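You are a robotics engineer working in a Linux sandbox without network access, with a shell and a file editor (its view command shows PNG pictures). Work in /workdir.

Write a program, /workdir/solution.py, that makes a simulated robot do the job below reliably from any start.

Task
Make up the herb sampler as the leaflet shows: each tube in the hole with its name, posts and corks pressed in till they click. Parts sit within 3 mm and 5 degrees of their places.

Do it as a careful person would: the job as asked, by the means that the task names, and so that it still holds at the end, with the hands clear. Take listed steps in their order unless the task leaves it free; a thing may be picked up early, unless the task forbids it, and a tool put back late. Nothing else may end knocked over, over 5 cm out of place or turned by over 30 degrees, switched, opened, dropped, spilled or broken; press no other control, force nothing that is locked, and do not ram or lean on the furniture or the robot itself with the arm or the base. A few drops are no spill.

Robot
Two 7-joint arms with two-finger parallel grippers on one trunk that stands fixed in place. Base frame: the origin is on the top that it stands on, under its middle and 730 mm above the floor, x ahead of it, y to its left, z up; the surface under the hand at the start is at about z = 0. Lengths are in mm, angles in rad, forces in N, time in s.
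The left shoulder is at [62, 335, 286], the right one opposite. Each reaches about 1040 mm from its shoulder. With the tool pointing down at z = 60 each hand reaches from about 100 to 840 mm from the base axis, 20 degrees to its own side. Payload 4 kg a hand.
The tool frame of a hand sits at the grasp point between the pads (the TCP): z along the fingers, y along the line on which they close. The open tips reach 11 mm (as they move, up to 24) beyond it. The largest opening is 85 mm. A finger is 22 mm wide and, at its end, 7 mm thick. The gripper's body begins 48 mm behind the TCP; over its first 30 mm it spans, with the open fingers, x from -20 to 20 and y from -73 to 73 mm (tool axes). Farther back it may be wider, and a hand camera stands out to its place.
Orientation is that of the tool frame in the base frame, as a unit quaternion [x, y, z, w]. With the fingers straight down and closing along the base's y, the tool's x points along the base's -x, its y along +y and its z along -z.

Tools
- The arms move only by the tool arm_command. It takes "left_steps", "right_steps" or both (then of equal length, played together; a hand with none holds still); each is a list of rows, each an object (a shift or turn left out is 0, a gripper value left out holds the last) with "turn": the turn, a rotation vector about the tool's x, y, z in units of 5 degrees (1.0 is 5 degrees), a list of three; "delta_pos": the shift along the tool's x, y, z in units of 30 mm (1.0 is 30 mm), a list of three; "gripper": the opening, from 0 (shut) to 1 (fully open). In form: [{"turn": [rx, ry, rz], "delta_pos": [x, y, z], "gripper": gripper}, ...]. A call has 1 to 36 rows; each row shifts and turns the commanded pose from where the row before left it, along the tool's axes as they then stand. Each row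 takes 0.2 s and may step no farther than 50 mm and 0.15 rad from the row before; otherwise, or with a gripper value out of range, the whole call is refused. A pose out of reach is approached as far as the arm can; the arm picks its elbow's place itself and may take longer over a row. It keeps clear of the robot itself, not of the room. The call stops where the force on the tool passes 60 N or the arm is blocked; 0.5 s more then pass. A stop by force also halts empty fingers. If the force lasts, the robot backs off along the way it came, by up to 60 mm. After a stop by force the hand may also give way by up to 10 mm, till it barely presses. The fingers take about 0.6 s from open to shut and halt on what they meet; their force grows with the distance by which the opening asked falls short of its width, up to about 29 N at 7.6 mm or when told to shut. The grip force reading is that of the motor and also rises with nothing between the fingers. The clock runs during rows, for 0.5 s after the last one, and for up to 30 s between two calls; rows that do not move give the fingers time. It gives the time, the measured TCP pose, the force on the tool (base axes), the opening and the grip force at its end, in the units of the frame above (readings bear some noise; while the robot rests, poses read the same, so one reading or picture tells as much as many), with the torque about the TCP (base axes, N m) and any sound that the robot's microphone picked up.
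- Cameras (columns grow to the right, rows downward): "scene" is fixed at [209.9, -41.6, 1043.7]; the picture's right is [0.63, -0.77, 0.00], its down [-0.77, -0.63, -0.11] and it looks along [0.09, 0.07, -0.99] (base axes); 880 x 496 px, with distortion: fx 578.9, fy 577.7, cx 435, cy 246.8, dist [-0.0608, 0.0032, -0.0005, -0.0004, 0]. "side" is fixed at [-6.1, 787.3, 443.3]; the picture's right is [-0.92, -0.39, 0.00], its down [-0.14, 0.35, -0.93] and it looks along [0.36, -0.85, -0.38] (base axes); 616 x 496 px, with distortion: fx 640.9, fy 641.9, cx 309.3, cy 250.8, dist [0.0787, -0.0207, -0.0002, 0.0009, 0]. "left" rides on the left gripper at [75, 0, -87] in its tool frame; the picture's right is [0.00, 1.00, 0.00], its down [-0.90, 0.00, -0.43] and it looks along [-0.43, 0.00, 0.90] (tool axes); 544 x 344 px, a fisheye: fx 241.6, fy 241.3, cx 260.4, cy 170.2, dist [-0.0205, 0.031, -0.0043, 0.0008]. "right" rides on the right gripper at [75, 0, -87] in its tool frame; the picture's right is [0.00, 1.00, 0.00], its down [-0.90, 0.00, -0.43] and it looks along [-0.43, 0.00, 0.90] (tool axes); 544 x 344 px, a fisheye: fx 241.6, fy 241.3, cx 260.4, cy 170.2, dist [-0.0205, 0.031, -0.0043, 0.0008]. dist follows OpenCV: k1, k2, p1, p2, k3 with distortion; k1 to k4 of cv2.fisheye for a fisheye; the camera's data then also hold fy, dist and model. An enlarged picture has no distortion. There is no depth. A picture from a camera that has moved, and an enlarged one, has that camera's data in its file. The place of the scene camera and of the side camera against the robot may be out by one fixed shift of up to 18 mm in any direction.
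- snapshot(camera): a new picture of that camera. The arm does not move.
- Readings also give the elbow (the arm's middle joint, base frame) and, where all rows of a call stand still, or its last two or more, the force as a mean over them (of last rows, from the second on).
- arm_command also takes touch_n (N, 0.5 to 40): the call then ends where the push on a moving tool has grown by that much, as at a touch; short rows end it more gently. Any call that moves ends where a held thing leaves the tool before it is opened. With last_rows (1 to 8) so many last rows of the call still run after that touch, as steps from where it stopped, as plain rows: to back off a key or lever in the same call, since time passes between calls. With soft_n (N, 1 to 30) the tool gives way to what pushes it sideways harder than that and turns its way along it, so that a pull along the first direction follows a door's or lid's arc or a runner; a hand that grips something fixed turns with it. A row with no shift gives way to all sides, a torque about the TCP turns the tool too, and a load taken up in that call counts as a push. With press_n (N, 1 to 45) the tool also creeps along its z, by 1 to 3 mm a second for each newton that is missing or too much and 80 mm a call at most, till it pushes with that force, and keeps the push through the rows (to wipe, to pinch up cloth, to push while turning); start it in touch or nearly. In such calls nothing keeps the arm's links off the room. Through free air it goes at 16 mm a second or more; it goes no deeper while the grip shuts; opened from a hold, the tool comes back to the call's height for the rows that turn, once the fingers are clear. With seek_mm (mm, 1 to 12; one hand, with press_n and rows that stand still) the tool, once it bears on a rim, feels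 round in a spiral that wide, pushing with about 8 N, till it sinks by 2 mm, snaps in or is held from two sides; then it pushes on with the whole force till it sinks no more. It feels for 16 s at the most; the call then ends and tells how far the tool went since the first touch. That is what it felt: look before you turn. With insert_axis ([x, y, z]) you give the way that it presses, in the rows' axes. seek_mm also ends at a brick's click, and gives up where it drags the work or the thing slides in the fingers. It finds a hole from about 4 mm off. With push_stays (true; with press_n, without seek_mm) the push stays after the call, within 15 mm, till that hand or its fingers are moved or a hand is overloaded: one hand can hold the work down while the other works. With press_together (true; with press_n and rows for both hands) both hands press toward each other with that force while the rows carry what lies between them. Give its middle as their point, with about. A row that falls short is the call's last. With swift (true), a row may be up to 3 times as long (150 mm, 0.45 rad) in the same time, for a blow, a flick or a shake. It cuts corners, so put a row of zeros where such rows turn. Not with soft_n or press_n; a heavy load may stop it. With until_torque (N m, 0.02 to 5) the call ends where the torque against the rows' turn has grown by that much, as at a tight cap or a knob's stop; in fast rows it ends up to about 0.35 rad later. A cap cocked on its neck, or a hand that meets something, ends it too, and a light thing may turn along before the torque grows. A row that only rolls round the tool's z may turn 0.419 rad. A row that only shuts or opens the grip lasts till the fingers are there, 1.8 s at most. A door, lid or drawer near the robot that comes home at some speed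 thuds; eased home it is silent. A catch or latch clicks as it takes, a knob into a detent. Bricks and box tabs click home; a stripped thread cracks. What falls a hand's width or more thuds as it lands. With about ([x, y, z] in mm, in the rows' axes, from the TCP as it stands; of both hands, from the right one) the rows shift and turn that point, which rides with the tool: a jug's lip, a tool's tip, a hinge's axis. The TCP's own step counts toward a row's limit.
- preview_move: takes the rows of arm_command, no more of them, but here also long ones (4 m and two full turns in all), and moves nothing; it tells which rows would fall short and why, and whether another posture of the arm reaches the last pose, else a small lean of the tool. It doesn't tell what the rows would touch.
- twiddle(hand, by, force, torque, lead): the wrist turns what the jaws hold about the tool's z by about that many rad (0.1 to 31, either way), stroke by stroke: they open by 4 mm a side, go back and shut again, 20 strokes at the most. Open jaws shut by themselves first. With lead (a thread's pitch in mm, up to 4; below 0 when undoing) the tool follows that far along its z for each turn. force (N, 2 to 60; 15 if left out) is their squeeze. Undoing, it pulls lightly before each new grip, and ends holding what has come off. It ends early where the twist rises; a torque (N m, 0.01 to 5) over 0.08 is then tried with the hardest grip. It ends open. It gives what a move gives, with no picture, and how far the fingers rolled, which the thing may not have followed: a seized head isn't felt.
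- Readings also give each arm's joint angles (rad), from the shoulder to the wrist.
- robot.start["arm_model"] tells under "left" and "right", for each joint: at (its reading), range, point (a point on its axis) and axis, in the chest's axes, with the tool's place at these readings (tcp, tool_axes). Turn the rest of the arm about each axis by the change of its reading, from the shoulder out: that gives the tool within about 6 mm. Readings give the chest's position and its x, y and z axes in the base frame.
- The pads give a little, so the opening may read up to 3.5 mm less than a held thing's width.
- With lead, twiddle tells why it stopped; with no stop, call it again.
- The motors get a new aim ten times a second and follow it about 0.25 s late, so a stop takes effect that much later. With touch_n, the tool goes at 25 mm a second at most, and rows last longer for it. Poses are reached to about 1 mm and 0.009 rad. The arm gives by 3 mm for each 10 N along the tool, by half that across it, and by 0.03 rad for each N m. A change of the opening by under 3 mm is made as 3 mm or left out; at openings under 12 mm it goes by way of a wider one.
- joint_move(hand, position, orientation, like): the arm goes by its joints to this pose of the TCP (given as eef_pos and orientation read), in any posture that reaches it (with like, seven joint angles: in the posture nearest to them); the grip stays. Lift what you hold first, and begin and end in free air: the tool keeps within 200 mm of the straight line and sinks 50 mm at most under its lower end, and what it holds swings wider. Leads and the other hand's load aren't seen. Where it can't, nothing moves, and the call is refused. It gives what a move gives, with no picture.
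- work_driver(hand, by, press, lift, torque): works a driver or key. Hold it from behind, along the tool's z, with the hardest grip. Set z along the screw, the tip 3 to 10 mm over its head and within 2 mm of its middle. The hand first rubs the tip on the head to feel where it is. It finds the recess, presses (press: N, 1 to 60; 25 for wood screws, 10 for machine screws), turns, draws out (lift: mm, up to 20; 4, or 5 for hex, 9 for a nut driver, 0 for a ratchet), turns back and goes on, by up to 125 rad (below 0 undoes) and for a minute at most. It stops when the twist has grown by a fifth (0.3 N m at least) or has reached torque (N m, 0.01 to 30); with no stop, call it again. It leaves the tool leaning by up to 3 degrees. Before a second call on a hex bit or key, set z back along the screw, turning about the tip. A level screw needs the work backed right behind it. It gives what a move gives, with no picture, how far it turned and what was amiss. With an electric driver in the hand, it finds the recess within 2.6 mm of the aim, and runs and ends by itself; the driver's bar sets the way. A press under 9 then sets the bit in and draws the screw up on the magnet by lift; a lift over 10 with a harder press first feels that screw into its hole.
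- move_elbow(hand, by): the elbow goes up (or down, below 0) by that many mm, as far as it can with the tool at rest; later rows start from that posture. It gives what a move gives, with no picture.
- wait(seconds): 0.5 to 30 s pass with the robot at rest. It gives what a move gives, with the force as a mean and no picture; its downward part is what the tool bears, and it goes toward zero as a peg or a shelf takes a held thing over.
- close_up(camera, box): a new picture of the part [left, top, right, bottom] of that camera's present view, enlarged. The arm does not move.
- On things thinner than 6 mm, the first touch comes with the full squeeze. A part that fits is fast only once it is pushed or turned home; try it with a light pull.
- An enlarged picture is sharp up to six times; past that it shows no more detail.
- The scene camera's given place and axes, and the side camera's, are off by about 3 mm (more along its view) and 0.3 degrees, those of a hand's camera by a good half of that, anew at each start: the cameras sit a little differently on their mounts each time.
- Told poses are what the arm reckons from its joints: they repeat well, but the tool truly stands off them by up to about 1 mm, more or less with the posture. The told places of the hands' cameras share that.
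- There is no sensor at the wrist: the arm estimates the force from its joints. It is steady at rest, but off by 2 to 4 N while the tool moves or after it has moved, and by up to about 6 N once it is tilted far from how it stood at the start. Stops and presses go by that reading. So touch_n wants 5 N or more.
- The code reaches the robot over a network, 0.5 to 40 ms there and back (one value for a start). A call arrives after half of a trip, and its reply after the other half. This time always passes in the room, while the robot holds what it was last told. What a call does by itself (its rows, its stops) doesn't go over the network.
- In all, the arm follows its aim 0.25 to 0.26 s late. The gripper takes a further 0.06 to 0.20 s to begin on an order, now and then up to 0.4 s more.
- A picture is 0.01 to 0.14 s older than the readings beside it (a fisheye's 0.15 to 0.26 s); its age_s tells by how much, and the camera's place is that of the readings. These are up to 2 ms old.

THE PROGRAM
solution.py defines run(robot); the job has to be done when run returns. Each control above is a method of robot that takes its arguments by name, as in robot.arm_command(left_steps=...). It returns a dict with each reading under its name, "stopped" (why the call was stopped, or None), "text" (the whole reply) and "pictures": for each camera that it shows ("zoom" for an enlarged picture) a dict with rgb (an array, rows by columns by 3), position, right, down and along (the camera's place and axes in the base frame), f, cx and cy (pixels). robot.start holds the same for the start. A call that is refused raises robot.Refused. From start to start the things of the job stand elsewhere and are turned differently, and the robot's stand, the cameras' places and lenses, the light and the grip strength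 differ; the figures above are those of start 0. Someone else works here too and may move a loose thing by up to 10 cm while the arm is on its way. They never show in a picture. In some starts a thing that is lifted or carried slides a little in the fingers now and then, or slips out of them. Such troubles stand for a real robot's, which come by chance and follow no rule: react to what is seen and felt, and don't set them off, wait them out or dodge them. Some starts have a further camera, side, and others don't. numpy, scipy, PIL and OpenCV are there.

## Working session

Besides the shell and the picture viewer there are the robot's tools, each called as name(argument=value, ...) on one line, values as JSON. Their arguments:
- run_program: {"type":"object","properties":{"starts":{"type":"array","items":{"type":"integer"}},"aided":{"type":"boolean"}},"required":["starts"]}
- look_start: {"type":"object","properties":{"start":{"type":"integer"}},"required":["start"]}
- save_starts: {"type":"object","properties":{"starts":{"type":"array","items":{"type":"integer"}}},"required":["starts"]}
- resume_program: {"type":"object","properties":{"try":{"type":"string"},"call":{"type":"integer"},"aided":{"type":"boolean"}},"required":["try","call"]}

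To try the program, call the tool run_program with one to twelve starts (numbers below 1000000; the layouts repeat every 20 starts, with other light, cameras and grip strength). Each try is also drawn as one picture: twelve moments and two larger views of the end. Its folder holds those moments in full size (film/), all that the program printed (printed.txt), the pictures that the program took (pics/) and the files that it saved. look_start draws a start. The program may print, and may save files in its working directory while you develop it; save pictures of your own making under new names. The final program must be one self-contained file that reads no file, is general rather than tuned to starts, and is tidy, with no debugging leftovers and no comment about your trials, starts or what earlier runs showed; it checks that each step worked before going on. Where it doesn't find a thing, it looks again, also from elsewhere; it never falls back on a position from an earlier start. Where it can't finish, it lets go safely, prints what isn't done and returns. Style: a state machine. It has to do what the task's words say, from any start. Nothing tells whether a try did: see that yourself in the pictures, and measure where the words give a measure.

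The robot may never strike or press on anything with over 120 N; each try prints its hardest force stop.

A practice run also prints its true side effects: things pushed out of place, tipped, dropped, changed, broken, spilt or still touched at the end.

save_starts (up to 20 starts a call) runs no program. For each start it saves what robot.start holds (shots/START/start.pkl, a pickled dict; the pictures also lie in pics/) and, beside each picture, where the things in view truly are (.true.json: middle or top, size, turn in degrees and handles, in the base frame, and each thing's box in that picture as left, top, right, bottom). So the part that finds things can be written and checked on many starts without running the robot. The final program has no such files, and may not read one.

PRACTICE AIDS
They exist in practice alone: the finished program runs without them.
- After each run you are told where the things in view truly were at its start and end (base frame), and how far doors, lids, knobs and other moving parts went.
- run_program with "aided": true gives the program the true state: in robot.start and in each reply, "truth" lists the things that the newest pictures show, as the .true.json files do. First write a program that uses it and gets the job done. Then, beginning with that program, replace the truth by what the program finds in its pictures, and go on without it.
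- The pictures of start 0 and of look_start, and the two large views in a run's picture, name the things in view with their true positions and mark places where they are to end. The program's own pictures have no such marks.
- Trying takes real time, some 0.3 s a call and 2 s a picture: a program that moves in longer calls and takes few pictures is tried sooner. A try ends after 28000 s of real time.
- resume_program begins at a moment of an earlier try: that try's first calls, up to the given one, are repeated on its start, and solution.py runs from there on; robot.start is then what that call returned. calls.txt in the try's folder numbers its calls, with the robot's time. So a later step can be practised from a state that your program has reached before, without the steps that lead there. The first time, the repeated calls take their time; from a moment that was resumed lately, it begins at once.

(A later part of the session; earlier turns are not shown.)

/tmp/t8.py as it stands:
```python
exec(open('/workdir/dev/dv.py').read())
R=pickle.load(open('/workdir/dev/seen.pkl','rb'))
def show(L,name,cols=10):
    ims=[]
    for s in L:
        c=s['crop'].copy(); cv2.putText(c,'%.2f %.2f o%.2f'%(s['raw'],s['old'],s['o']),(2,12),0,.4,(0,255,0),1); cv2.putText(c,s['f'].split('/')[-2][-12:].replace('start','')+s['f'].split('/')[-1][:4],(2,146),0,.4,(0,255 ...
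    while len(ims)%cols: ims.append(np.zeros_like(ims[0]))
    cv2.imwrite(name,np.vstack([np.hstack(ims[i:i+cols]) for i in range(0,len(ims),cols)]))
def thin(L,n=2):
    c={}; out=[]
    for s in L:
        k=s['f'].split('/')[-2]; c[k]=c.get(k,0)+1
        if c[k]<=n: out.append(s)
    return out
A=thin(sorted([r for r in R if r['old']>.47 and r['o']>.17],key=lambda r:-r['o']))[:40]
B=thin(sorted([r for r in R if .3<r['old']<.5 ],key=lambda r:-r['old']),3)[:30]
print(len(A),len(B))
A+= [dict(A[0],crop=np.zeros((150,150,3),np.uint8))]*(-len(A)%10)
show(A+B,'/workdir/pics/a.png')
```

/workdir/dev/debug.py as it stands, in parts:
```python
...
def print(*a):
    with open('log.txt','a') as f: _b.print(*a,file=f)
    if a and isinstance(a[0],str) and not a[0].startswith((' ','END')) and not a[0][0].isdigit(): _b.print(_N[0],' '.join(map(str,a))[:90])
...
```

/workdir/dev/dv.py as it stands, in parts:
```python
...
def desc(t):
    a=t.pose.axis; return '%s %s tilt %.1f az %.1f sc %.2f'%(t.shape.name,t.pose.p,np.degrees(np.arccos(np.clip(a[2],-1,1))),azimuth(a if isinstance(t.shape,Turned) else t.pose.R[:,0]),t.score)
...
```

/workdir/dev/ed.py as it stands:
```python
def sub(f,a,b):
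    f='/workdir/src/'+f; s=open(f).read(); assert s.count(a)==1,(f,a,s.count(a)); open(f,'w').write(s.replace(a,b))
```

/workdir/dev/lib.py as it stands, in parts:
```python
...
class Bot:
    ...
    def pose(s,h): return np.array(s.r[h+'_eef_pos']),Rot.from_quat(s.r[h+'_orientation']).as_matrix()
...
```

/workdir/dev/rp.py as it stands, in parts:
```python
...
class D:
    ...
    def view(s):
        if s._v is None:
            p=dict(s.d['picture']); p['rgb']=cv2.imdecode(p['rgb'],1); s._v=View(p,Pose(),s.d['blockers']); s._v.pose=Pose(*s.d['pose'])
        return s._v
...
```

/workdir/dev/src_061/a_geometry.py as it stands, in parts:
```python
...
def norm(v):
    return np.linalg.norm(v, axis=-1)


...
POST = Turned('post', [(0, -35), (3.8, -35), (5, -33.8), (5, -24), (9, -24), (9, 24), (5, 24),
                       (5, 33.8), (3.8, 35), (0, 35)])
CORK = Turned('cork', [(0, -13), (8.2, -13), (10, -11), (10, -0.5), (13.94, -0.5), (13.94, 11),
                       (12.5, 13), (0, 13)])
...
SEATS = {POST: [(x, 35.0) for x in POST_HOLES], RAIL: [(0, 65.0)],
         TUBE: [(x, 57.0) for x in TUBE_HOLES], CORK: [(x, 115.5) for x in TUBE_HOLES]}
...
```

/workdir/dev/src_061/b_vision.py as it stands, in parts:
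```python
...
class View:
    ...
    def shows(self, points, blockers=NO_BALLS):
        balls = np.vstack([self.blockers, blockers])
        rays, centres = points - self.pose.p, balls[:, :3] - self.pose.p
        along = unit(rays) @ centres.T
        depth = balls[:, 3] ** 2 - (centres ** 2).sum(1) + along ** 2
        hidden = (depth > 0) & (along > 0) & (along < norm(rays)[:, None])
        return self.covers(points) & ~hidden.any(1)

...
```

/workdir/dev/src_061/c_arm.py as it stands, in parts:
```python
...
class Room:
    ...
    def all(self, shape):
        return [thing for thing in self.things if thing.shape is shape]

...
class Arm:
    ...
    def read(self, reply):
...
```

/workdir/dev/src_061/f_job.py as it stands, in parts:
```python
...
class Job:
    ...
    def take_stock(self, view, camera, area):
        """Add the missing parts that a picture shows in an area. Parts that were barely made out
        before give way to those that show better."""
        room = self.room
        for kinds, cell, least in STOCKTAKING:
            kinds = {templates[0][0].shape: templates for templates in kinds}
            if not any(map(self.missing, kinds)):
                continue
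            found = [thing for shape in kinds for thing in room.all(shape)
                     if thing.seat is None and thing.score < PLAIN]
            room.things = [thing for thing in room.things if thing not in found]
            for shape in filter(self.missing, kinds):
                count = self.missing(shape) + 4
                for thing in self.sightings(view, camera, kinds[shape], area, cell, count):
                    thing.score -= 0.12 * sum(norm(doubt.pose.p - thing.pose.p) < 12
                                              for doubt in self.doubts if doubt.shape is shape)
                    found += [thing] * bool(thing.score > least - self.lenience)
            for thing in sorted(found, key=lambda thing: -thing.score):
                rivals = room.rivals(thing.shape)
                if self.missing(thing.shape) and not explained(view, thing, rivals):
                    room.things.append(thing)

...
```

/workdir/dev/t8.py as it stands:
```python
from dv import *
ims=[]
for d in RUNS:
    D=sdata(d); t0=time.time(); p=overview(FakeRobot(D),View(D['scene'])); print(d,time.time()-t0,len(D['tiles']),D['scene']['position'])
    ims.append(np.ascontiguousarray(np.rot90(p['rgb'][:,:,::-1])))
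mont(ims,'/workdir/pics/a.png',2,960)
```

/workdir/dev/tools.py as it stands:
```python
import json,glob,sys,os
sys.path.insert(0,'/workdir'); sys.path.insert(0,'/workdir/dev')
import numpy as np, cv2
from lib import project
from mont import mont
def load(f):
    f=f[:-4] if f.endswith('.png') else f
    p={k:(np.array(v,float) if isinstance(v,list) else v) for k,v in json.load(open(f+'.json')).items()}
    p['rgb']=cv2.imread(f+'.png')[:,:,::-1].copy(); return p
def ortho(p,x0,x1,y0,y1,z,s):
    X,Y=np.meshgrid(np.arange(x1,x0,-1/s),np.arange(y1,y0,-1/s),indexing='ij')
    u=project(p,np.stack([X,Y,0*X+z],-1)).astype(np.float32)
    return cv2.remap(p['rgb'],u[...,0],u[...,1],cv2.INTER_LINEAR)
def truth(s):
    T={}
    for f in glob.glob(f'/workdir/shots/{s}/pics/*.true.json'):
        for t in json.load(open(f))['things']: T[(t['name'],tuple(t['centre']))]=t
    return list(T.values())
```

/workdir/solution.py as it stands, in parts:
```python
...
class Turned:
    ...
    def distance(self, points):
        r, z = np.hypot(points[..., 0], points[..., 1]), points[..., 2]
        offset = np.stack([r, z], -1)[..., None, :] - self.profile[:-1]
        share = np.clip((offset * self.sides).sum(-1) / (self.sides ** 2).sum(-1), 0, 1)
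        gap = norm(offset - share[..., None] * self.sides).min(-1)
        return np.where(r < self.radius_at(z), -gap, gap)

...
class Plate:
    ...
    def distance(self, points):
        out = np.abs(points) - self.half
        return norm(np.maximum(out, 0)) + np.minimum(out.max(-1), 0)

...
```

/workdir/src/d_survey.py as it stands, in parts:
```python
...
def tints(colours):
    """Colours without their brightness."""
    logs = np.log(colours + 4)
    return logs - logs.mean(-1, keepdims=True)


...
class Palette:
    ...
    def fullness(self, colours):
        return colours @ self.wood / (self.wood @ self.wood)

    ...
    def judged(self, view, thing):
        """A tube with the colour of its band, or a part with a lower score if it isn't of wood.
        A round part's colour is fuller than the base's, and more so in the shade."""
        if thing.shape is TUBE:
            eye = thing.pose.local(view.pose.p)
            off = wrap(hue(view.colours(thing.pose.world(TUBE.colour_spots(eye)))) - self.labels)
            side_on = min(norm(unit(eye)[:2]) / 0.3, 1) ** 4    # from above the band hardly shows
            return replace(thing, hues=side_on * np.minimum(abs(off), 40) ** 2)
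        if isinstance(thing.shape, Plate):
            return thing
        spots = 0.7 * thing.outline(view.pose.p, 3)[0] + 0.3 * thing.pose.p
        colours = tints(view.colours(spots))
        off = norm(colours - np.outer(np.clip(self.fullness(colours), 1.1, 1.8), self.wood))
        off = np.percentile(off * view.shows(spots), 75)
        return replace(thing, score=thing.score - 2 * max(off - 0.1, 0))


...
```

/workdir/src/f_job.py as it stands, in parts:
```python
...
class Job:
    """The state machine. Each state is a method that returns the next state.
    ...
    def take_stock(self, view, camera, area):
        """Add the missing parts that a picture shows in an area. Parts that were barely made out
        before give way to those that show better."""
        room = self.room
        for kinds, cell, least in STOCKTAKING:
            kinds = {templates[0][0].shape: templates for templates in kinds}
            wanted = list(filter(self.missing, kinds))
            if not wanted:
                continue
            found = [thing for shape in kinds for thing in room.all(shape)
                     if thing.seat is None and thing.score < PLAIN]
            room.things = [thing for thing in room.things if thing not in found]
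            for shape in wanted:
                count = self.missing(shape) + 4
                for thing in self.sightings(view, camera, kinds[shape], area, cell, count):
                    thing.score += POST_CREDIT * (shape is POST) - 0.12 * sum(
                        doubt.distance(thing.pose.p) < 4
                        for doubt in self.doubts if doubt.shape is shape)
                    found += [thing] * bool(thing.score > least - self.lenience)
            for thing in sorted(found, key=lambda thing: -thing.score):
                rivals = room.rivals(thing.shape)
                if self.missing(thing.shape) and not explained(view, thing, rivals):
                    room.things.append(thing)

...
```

View /workdir/pics/a.png

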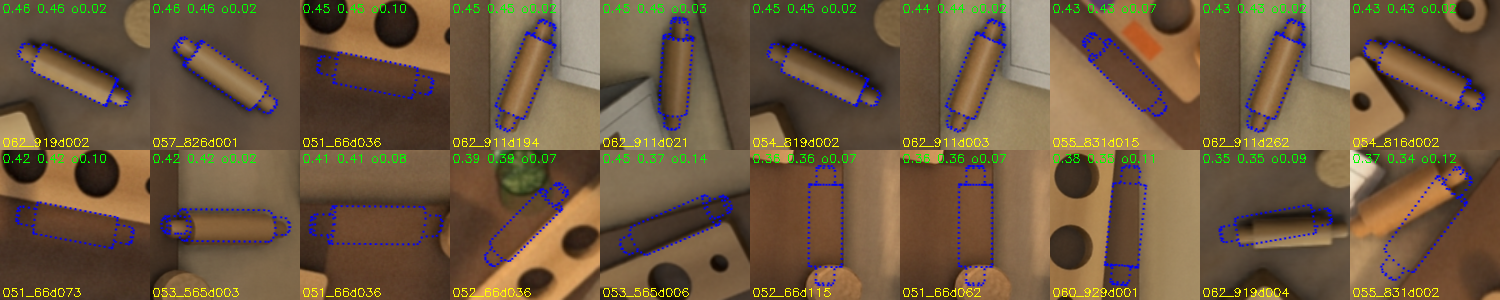

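```bash
cd /workdir && cat > /tmp/t12.py <<'E'
exec(open('/workdir/dev/dv.py').read())
np.set_printoptions(precision=3)
R=pickle.load(open('/workdir/dev/seen.pkl','rb'))
S=sum((pickle.load(open(f'/workdir/dev/set{k}.pkl','rb')) for k in (0,1)),[])
def off(T,w,lo,ok=1):
    return np.percentile(ok*norm(T-np.outer(np.clip(T@w/(w@w),lo,1.8),w)),75)
q=[50,90,95,99,100]
false=[s for s in S if s['shape']=='post' and any(k in s['f'] for k in ('051_start66/d036','055_start831/d015','051_start66/d073','052_start66/d036','052_start66/d115','060_start929/d001')) and .36<s['raw']<.46 and off(tints(s['cols'][.7]),s['wood'],1.1)<.2]
for sh,los in (('post',(1.1,1.15,1.2,1.25)),('cork',(.95,1.,1.05,1.1))):
  for lo in los:
    print(sh,lo,'seen',np.percentile([off(r['T'],r['wood'],lo,r['ok']) for r in R if r['shape']==sh and r['raw']>.56],q),
       *[np.percentile([off(tints(s['cols'][.7]),s['wood'],lo) for s in S if s['shape']==sh and (s['cam']=='scene')==c and s['known']>.55 and s['raw']>.5],q) for c in (True,False)],
       np.percentile([off(tints(s['cols'][.7]),s['wood'],lo) for s in false],[0,25,50,75]) if sh=='post' else '')
E
python3 /tmp/t12.py
```

```text
post 1.1 seen [0.024 0.047 0.061 0.088 0.127] [0.015 0.026 0.032 0.044 0.06 ] [0.019 0.03  0.036 0.041 0.042] [0.033 0.069 0.087 0.113]
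post 1.15 seen [0.027 0.066 0.082 0.1   0.149] [0.017 0.039 0.049 0.07  0.085] [0.02  0.031 0.037 0.043 0.044] [0.033 0.082 0.107 0.136]
post 1.2 seen [0.031 0.087 0.101 0.121 0.17 ] [0.022 0.062 0.073 0.097 0.109] [0.022 0.034 0.039 0.046 0.048] [0.034 0.103 0.131 0.159]
post 1.25 seen [0.041 0.11  0.123 0.144 0.192] [0.035 0.084 0.099 0.124 0.134] [0.026 0.046 0.052 0.056 0.057] [0.035 0.127 0.155 0.183]
cork 0.95 seen [0.019 0.029 0.032 0.039 0.049] [0.009 0.021 0.028 0.037 0.042] [0.016 0.026 0.027 0.036 0.138] 
cork 1.0 seen [0.019 0.03  0.034 0.049 0.071] [0.01  0.023 0.032 0.059 0.065] [0.016 0.026 0.03  0.039 0.159] 
cork 1.05 seen [0.02  0.032 0.04  0.074 0.098] [0.017 0.035 0.049 0.084 0.09 ] [0.017 0.027 0.032 0.058 0.18 ] 
cork 1.1 seen [0.023 0.041 0.058 0.097 0.126] [0.036 0.06  0.075 0.111 0.117] [0.022 0.033 0.039 0.081 0.201] 
```

```bash
cd /workdir && cat > /tmp/t13.py <<'E'
exec(open('/workdir/dev/dv.py').read())
R=pickle.load(open('/workdir/dev/seen.pkl','rb'))
def off(T,w,lo,ok=1):
    return np.percentile(ok*norm(T-np.outer(np.clip(T@w/(w@w),lo,1.8),w)),75)
for r in R: r['o']=off(r['T'],r['wood'],1.1 if r['shape']=='post' else 1.0,r['ok']); r['was']=r['old']; r['old']=r['raw']-2*max(r['o']-.06,0)
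exec(open('/tmp/t8.py').read().split("def show")[1].join(['def show','']).split('A=thin')[0])
B=thin(sorted([r for r in R if .28<r['old']<.56],key=lambda r:-r['old']),2)[:40]
show(B,'/workdir/pics/a.png')
E
python3 /tmp/t13.py
```

```text
(no output)
```

View /workdir/pics/a.png

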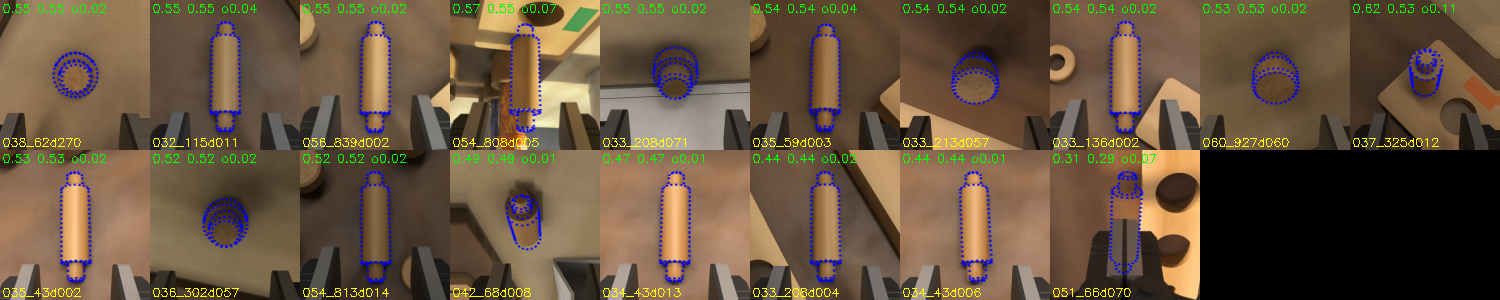

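```bash
cd /workdir && cat > /tmp/e2.py <<'E'
exec(open('dev/ed.py').read())
sub('d_survey.py','''        A round part's colour is fuller than the base's, and more so in the shade."""
''','''        A post's colour is a little fuller than the base's, and any wood's is in the shade."""
''')
sub('d_survey.py','''        off = norm(colours - np.outer(np.clip(self.fullness(colours), 1.1, 1.8), self.wood))
        off = np.percentile(off * view.shows(spots), 75)
        return replace(thing, score=thing.score - 2 * max(off - 0.1, 0))
''','''        fullness = np.clip(self.fullness(colours), 1.1 if thing.shape is POST else 1, 1.8)
        off = np.percentile(norm(colours - np.outer(fullness, self.wood)) * view.shows(spots), 75)
        return replace(thing, score=thing.score - 2 * max(off - 0.06, 0))
''')
E
python3 /tmp/e2.py; awk 'length>100' src/*.py; cat > /tmp/t14.py <<'E'
exec(open('/workdir/dev/rp.py').read())
def job(d):
    j=Job.__new__(Job); j.room=d.room; j.palettes=d.pal; j.doubts=[]; j.lenience=0
    return j
for f,clear in [('062_start911/d001',1),('062_start911/d003',1),('062_start911/d005',1),('062_start911/d021',2),('062_start911/d022',2),('062_start919/d001',1),('057_start826/d001',1),('053_start565/d003',1),('052_start66/d115',1),('060_start929/d001',1)]:
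    d=D(f'/workdir/runs/{f}_stock.pkl'); j=job(d); r=d.room; r.arms=[]
    old=[desc(t) for t in r.things if t.shape in (POST,CORK) and t.seat is None]
    if clear==1: r.things=[t for t in r.things if not(t.shape in SEATS and t.seat is None)]
    else: r.things=[t for t in r.things if not(t.shape is CORK and t.pose.p[0]>450)]
    t0=time.time(); j.take_stock(d.view,*d.d['args'])
    print(f,'%.1fs'%(time.time()-t0),'old:',len(old))
    for t in r.things:
        if t.shape in (POST,CORK) and t.seat is None and (t.shape is POST or t.score<.6): print('    ',desc(t))
    print('     corks',len(r.all(CORK)))
E
python3 /tmp/t14.py
```

```text
062_start911/d001 12.2s old: 7
     post [ 297.49 -338.32   18.84] tilt 90.0 az -114.3 sc 0.69
     cork [ 279.53 -250.76   22.91] tilt 0.0 az 0.0 sc 0.58
     cork [ 478.99 -169.55   13.27] tilt 68.0 az -2.4 sc 0.53
     post [ 484.03 -265.48    8.87] tilt 90.0 az -113.5 sc 0.48
     corks 5
062_start911/d003 14.3s old: 7
     post [ 286.19 -341.59   18.85] tilt 90.0 az -114.3 sc 0.70
     cork [ 269.1  -256.64   23.03] tilt 0.0 az 0.0 sc 0.58
     cork [ 467.74 -172.75   13.26] tilt 68.0 az -2.4 sc 0.53
     post [ 472.94 -268.89    8.87] tilt 90.0 az -112.6 sc 0.52
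     corks 5
062_start911/d005 11.7s old: 7
     post [ 286.17 -341.59   18.85] tilt 90.0 az -114.3 sc 0.70
     cork [ 268.28 -254.13   22.91] tilt 0.0 az 0.0 sc 0.60
     cork [ 467.74 -172.79   13.29] tilt 68.0 az -2.2 sc 0.52
     post [ 473.06 -268.93    8.87] tilt 90.0 az -112.7 sc 0.50
     corks 5
062_start911/d021 4.1s old: 6
     post [ 286.2  -341.59   18.84] tilt 90.0 az -114.2 sc 0.62
     cork [ 269.1  -256.73   23.07] tilt 0.0 az 0.0 sc 0.58
     post [ 474.12 -269.04    9.1 ] tilt 90.0 az -109.4 sc 0.53
     corks 4
062_start911/d022 4.2s old: 6
     post [ 286.2  -341.59   18.84] tilt 90.0 az -114.2 sc 0.62
     cork [ 269.1  -256.73   23.07] tilt 0.0 az 0.0 sc 0.58
     post [ 472.59 -267.83    8.82] tilt 90.0 az -110.5 sc 0.68
     corks 4
062_start919/d001 12.9s old: 6
     post [ 432.59 -310.45   18.85] tilt 90.0 az -12.7 sc 0.73
     post [ 316.54 -126.26   18.8 ] tilt 90.0 az -131.4 sc 0.69
     corks 4
057_start826/d001 14.2s old: 6
     post [ 272.08 -127.26   18.77] tilt 90.0 az -43.3 sc 0.68
     cork [ 391.51 -331.52   12.99] tilt 0.0 az 0.0 sc 0.54
     post [393.   -99.55  18.92] tilt 90.0 az -34.4 sc 0.54
     corks 5
053_start565/d003 13.1s old: 6
     post [ 390.83 -192.51   18.84] tilt 90.0 az -179.5 sc 0.82
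     post [ 476.6  -171.64    9.07] tilt 90.0 az 179.3 sc 0.50
     cork [ 334.97 -342.1    13.84] tilt 90.0 az -111.8 sc 0.47
     corks 5
052_start66/d115 11.2s old: 5
     cork [ 393.27 -331.81   12.87] tilt 0.0 az 0.0 sc 0.56
     corks 5
060_start929/d001 12.5s old: 7
     post [ 368.18 -385.55   18.9 ] tilt 90.0 az -104.6 sc 0.82
     post [ 429.37 -130.12   18.78] tilt 90.0 az -135.2 sc 0.81
     cork [ 339.76 -479.72   12.94] tilt 180.0 az 0.0 sc 0.59
     corks 5
```

```bash
cd /workdir && cat > /tmp/e3.py <<'E'
exec(open('dev/ed.py').read())
sub('f_job.py','''                        doubt.distance(thing.pose.p) < 4
''','''                        norm(doubt.pose.p - thing.pose.p) < 12
''')
E
python3 /tmp/e3.py; awk 'length>100' src/*.py; dev/build.sh; echo "MOST_ROUNDS=60" >> solution.py
```

```text
2158 solution.py
```

run_program(starts=[911,1011,1031,1019,1009])

```text
start 911: the program ran to its end; ended at 857 s after 697 calls; force stops 0; side effects: none; picture: runs/063_start911/film.png
truly, at the start (base frame, mm): rack rail middle [416.0, 19.0, 16.0], turned 99.0 degrees; mint tube middle [330.0, 140.0, 68.0], turned -120.0 degrees; camomile tube middle [260.0, 260.0, 68.0], turned -105.0 degrees; hibiscus tube middle [330.0, 200.0, 68.0], turned -90.0 degrees; lavender tube middle [260.0, 200.0, 68.0], turned -75.0 degrees; marigold tube middle [260.0, 140.0, 68.0], turned -60.0 degrees; rack post middle [472.0, -268.0, 9.0], turned -20.0 degrees; rack post middle [285.0, -340.0, 19.0], turned 156.0 degrees; cork stopper middle [267.0, -253.0, 23.0], turned 158.0 degrees; cork stopper middle [378.0, -390.0, 23.0], turned 125.0 degrees; cork stopper middle [378.0, -318.0, 23.0], turned -59.0 degrees; cork stopper middle [466.0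, -171.0, 13.0], turned -107.0 degrees; cork stopper middle [318.0, -394.0, 23.0], turned 147.0 degrees; herb sampler leaflet middle [585.0, -60.0, 133.0], turned -90.0 degrees; sampler board middle [330.0, -60.0, 19.0], turned -90.0 degrees; rack base middle [270.0, -60.0, 21.0], turned -90.0 degrees
truly, at the end (base frame, mm): rack rail middle [271.0, -61.0, 86.0], turned 90.0 degrees; mint tube middle [270.0, 23.0, 78.0], turned -90.0 degrees; camomile tube middle [271.0, -19.0, 78.0], turned -15.0 degrees; hibiscus tube middle [270.0, -62.0, 78.0], turned 14.0 degrees; lavender tube middle [270.0, -104.0, 78.0], turned 30.0 degrees; marigold tube middle [270.0, -145.0, 78.0], turned 60.0 degrees; rack post middle [271.0, -180.0, 56.0], turned -148.0 degrees; rack post middle [270.0, 56.0, 56.0], turned 6.0 degrees; cork stopper middle [270.0, 23.0, 136.0], turned 128.0 degrees; cork stopper middle [270.0, -145.0, 136.0], turned -145.0 degrees; cork stopper middle [270.0, -104.0, 136.0], turned 2.0 degrees; cork stopper middle [271.0, -19.0, 136.0], turned 56.0 degrees; cork stopper middle [270.0, -62.0, 136.0], turned -137.0 degrees

start 1011: the program ran to its end; ended at 1199 s after 984 calls; force stops 0; side effects: none; picture: runs/063_start1011/film.png
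truly, at the start (base frame, mm): rack rail middle [416.0, 19.0, 16.0], turned 99.0 degrees; mint tube middle [330.0, 140.0, 68.0], turned -120.0 degrees; camomile tube middle [260.0, 260.0, 68.0], turned -105.0 degrees; hibiscus tube middle [330.0, 200.0, 68.0], turned -90.0 degrees; lavender tube middle [260.0, 200.0, 68.0], turned -75.0 degrees; marigold tube middle [260.0, 140.0, 68.0], turned -60.0 degrees; rack post middle [472.0, -268.0, 9.0], turned -20.0 degrees; rack post middle [285.0, -340.0, 19.0], turned 156.0 degrees; cork stopper middle [267.0, -253.0, 23.0], turned 158.0 degrees; cork stopper middle [378.0, -390.0, 23.0], turned 125.0 degrees; cork stopper middle [378.0, -318.0, 23.0], turned -59.0 degrees; cork stopper middle [466.0, -171.0, 13.0], turned -107.0 degrees; cork stopper middle [318.0, -394.0, 23.0], turned 147.0 degrees; herb sampler leaflet middle [585.0, -60.0, 133.0], turned -90.0 degrees; sampler board middle [330.0, -60.0, 19.0], turned -90.0 degrees; rack base middle [270.0, -60.0, 21.0], turned -90.0 degrees
truly, at the end (base frame, mm): rack rail middle [270.0, -60.0, 86.0], turned 90.0 degrees; mint tube middle [270.0, 24.0, 78.0], turned -102.0 degrees; camomile tube middle [270.0, -19.0, 78.0], turned -30.0 degrees; hibiscus tube middle [270.0, -60.0, 78.0], turned 30.0 degrees; lavender tube middle [270.0, -103.0, 78.0], turned 30.0 degrees; marigold tube middle [270.0, -144.0, 78.0], turned 46.0 degrees; rack post middle [270.0, -179.0, 56.0], turned -127.0 degrees; rack post middle [270.0, 57.0, 56.0], turned 4.0 degrees; cork stopper middle [270.0, 24.0, 136.0], turned 129.0 degrees; cork stopper middle [270.0, -144.0, 136.0], turned -144.0 degrees; cork stopper middle [270.0, -103.0, 136.0], turned -18.0 degrees;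 cork stopper middle [270.0, -19.0, 136.0], turned 77.0 degrees; cork stopper middle [270.0, -60.0, 136.0], turned -131.0 degrees
601 grasp: the fingers did not get hold of the cork
764 grasp: the fingers met something on the way to the cork

start 1031: the program ran to its end; ended at 1050 s after 846 calls; force stops 0; side effects: none; picture: runs/063_start1031/film.png
truly, at the start (base frame, mm): rack rail middle [416.0, 19.0, 16.0], turned 99.0 degrees; mint tube middle [330.0, 140.0, 68.0], turned -120.0 degrees; camomile tube middle [260.0, 260.0, 68.0], turned -105.0 degrees; hibiscus tube middle [330.0, 200.0, 68.0], turned -90.0 degrees; lavender tube middle [260.0, 200.0, 68.0], turned -75.0 degrees; marigold tube middle [260.0, 140.0, 68.0], turned -60.0 degrees; rack post middle [472.0, -268.0, 9.0], turned -20.0 degrees; rack post middle [285.0, -340.0, 19.0], turned 156.0 degrees; cork stopper middle [267.0, -253.0, 23.0], turned 158.0 degrees; cork stopper middle [378.0, -390.0, 23.0], turned 125.0 degrees; cork stopper middle [378.0, -318.0, 23.0], turned -59.0 degrees; cork stopper middle [466.0, -171.0, 13.0], turned -107.0 degrees; cork stopper middle [318.0, -394.0, 23.0], turned 147.0 degrees; herb sampler leaflet middle [585.0, -60.0, 133.0], turned -90.0 degrees; sampler board middle [330.0, -60.0, 19.0], turned -90.0 degrees; rack base middle [270.0, -60.0, 21.0], turned -90.0 degrees
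truly, at the end (base frame, mm): rack rail middle [270.0, -60.0, 86.0], turned 90.0 degrees; mint tube middle [270.0, 24.0, 78.0], turned -106.0 degrees; camomile tube middle [270.0, -18.0, 78.0], turned -30.0 degrees; hibiscus tube middle [270.0, -60.0, 78.0], turned 15.0 degrees; lavender tube middle [270.0, -102.0, 78.0], turned 30.0 degrees; marigold tube middle [270.0, -144.0, 78.0], turned 60.0 degrees; rack post middle [270.0, -178.0, 56.0], turned -163.0 degrees; rack post middle [270.0, 58.0, 56.0], turned 0.0 degrees; cork stopper middle [270.0, 24.0, 136.0], turned 128.0 degrees; cork stopper middle [270.0, -144.0, 136.0], turned -145.0 degrees; cork stopper middle [270.0, -102.0, 136.0], turned 2.0 degrees; cork stopper middle [270.0, -18.0, 136.0], turned 69.0 degrees; cork stopper middle [270.0, -60.0, 136.0], turned -137.0 degrees
693 grasp: the fingers met something on the way to the cork

start 1019: the program ran to its end; ended at 899 s after 718 calls; force stops 0; side effects: none; picture: runs/063_start1019/film.png
truly, at the start (base frame, mm): rack rail middle [390.0, 40.0, 16.0], turned -90.0 degrees; mint tube middle [330.0, 240.0, 68.0], turned -120.0 degrees; camomile tube middle [260.0, 360.0, 68.0], turned -105.0 degrees; hibiscus tube middle [330.0, 300.0, 68.0], turned -90.0 degrees; lavender tube middle [260.0, 300.0, 68.0], turned -75.0 degrees; marigold tube middle [260.0, 240.0, 68.0], turned -60.0 degrees; rack post middle [312.0, -129.0, 19.0], turned 143.0 degrees; rack post middle [428.0, -313.0, 19.0], turned 164.0 degrees; cork stopper middle [356.0, -293.0, 23.0], turned -72.0 degrees; cork stopper middle [425.0, -259.0, 23.0], turned 180.0 degrees; cork stopper middle [271.0, -316.0, 23.0], turned -115.0 degrees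; cork stopper middle [471.0, -80.0, 13.0], turned 94.0 degrees; cork stopper middle [332.0, -184.0, 23.0], turned -131.0 degrees; herb sampler leaflet middle [593.0, 93.0, 133.0], turned -91.0 degrees; sampler board middle [330.0, 40.0, 19.0], turned -90.0 degrees; rack base middle [270.0, 40.0, 21.0], turned -90.0 degrees
truly, at the end (base frame, mm): rack rail middle [270.0, 40.0, 86.0], turned -90.0 degrees; mint tube middle [270.0, 124.0, 78.0], turned -151.0 degrees; camomile tube middle [270.0, 83.0, 78.0], turned 150.0 degrees; hibiscus tube middle [271.0, 40.0, 78.0], turned -135.0 degrees; lavender tube middle [270.0, -1.0, 78.0], turned -150.0 degrees; marigold tube middle [270.0, -43.0, 78.0], turned 14.0 degrees; rack post middle [270.0, 158.0, 56.0], turned -93.0 degrees; rack post middle [270.0, -78.0, 56.0], turned 132.0 degrees; cork stopper middle [270.0, -1.0, 136.0], turned -162.0 degrees; cork stopper middle [270.0, -43.0, 136.0], turned -106.0 degrees; cork stopper middle [270.0, 83.0, 136.0], turned 170.0 degrees; cork stopper middle [270.0, 124.0, 136.0], turned -122.0 degrees; cork stopper middle [271.0, 40.0, 136.0], turned 124.0 degrees

start 1009: the program ran to its end; ended at 740 s after 608 calls; force stops 0; side effects: none; picture: runs/063_start1009/film.png
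truly, at the start (base frame, mm): rack rail middle [412.0, 112.0, 16.0], turned -95.0 degrees; mint tube middle [330.0, 140.0, 68.0], turned -120.0 degrees; camomile tube middle [260.0, 260.0, 68.0], turned -105.0 degrees; hibiscus tube middle [330.0, 200.0, 68.0], turned -90.0 degrees; lavender tube middle [260.0, 200.0, 68.0], turned -75.0 degrees; marigold tube middle [260.0, 140.0, 68.0], turned -60.0 degrees; rack post middle [424.0, -125.0, 19.0], turned 140.0 degrees; rack post middle [363.0, -380.0, 19.0], turned 164.0 degrees; cork stopper middle [347.0, -309.0, 23.0], turned -168.0 degrees; cork stopper middle [287.0, -332.0, 23.0], turned -54.0 degrees; cork stopper middle [424.0, -343.0, 23.0], turned 140.0 degrees; cork stopper middle [308.0, -238.0, 23.0], turned -168.0 degrees; cork stopper middle [335.0, -474.0, 13.0], turned -33.0 degrees; herb sampler leaflet middle [617.0, -82.0, 133.0], turned -93.0 degrees; sampler board middle [330.0, -60.0, 19.0], turned -90.0 degrees; rack base middle [270.0, -60.0, 21.0], turned -90.0 degrees
truly, at the end (base frame, mm): rack rail middle [270.0, -59.0, 86.0], turned 90.0 degrees; mint tube middle [269.0, 25.0, 78.0], turned -135.0 degrees; camomile tube middle [270.0, -17.0, 78.0], turned -14.0 degrees; hibiscus tube middle [270.0, -59.0, 78.0], turned -14.0 degrees; lavender tube middle [270.0, -101.0, 78.0], turned 30.0 degrees; marigold tube middle [270.0, -143.0, 78.0], turned 47.0 degrees; rack post middle [270.0, -177.0, 56.0], turned 64.0 degrees; rack post middle [269.0, 59.0, 56.0], turned -28.0 degrees; cork stopper middle [270.0, -101.0, 136.0], turned -123.0 degrees; cork stopper middle [270.0, 25.0, 136.0], turned -114.0 degrees; cork stopper middle [270.0, -143.0, 136.0], turned -129.0 degrees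; cork stopper middle [270.0, -59.0, 136.0], turned -108.0 degrees; cork stopper middle [270.0, -17.0, 136.0], turned 59.0 degrees
```

```bash
cd /workdir && for s in 1011 1031; do echo == $s; grep -n -B14 -A3 "^grasp: " runs/063_start$s/log.txt | cut -c1-170; done
```

```text
== 1011
373-    feel 8N from [ 0.12 -0.2  21.49] to [ 0.32 -0.    6.69] TOUCH
374-582 t753 c112 CHOOSE
375-582 t753 c112 PRESS
376-       heard: snap
377-       F [-0.3, -2.1, 2.0]
378-    feel 26N from [-0.05  0.51 22.25] to [ 1.15  1.21 13.85] TOUCH
379-588 t760 c112 CHOOSE
380-    plan 0.5 right [ 383.3 -316.3   45.3] (-180,-15) open 42 cork [ 378.7 -316.3   22.9] tilt 0.0 az 0 sc 0.70 herb None
381-588 t760 c113 APPROACH
382-    seen cork [ 378.6 -317.3   22.7] tilt 0.0 az 0 sc 0.69 moved [-0.1 -1.  -0.2] 
383-    plan 0.4 right [ 383.2 -317.3   45.1] (-180,-15) open 42 cork [ 378.6 -317.3   22.7] tilt 0.0 az 0 sc 0.69 herb None
384-593 t766 c115 GRASP
385-       F [1.5, -0.1, -0.6]
386-    feel 10N from [ 7.9  -0.21 30.49] to [-0.2   0.39  0.39] 
387:grasp: the fingers did not get hold of the cork
388-601 t776 c115 RECOVER
389-603 t778 c115 SURVEY
390-    cork [ 318.8 -392.5   22.8] tilt 0.0 az 0 sc 0.77 
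--
467-    feel 8N from [-0.34 -0.01 21.46] to [0.26 0.19 6.46] TOUCH
468-743 t918 c147 CHOOSE
469-743 t918 c147 PRESS
470-       heard: snap
471-       F [-0.6, 1.2, 0.0]
472-    feel 26N from [-0.26 -0.51 23.35] to [ 0.74  1.39 14.05] TOUCH
473-750 t927 c148 CHOOSE
474-    plan 0.9 right [ 475.  -176.3   36.2] (-15,0) open 42 cork [ 475.  -176.3   13.1] tilt 0.0 az 0 sc 0.48 herb None
475-750 t927 c148 APPROACH
476-    seen cork [ 466.9 -170.1   10.6] tilt 68.0 az -3 sc 0.60 moved [-8.1  6.2 -2.5] 
477-    plan 11.4 right [ 475.3 -170.5   25.8] (-3,15) open 42 cork [ 466.9 -170.1   10.6] tilt 68.0 az -3 sc 0.60 herb None
478-756 t935 c150 GRASP
479-       F [-1.2, 1.0, -2.8]
480-    feel 10N from [ 8.48  0.12 31.26] to [ 3.48 -0.18 13.16] TOUCH
481:grasp: the fingers met something on the way to the cork
482-764 t944 c150 RECOVER
483-766 t946 c150 SURVEY
484-    cork [ 267.6 -251.4   22.8] tilt 0.0 az 0 sc 0.71 
== 1031
430-    feel 8N from [ 0.9  -0.62 22.65] to [0.6  0.78 6.55] TOUCH
431-672 t854 c122 CHOOSE
432-672 t854 c122 PRESS
433-       heard: snap
434-       F [-2.6, -3.0, 23.8]
435-    feel 26N from [-0.46 -0.24 22.82] to [ 0.64  1.96 12.42] 
436-679 t862 c122 CHOOSE
437-    plan 13.2 right [ 475.7 -171.1   28.4] (-1,15) open 42 cork [ 467.2 -171.    13.2] tilt 68.0 az -1 sc 0.61 herb None
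438-679 t862 c123 APPROACH
439-    seen cork [ 466.1 -170.5   10.9] tilt 68.0 az -2 sc 0.70 moved [-1.1  0.6 -2.3] 
440-    plan 12.4 right [ 474.6 -170.8   26.1] (-2,15) open 42 cork [ 466.1 -170.5   10.9] tilt 68.0 az -2 sc 0.70 herb None
441-687 t875 c124 GRASP
442-       F [-1.4, -1.8, -0.7]
443-    feel 10N from [ 8.34  0.01 31.17] to [ 0.84 -0.19  5.27] TOUCH
444:grasp: the fingers met something on the way to the cork
445-693 t882 c124 RECOVER
446-695 t884 c124 SURVEY
447-715 t888 c132 CALIBRATE
```

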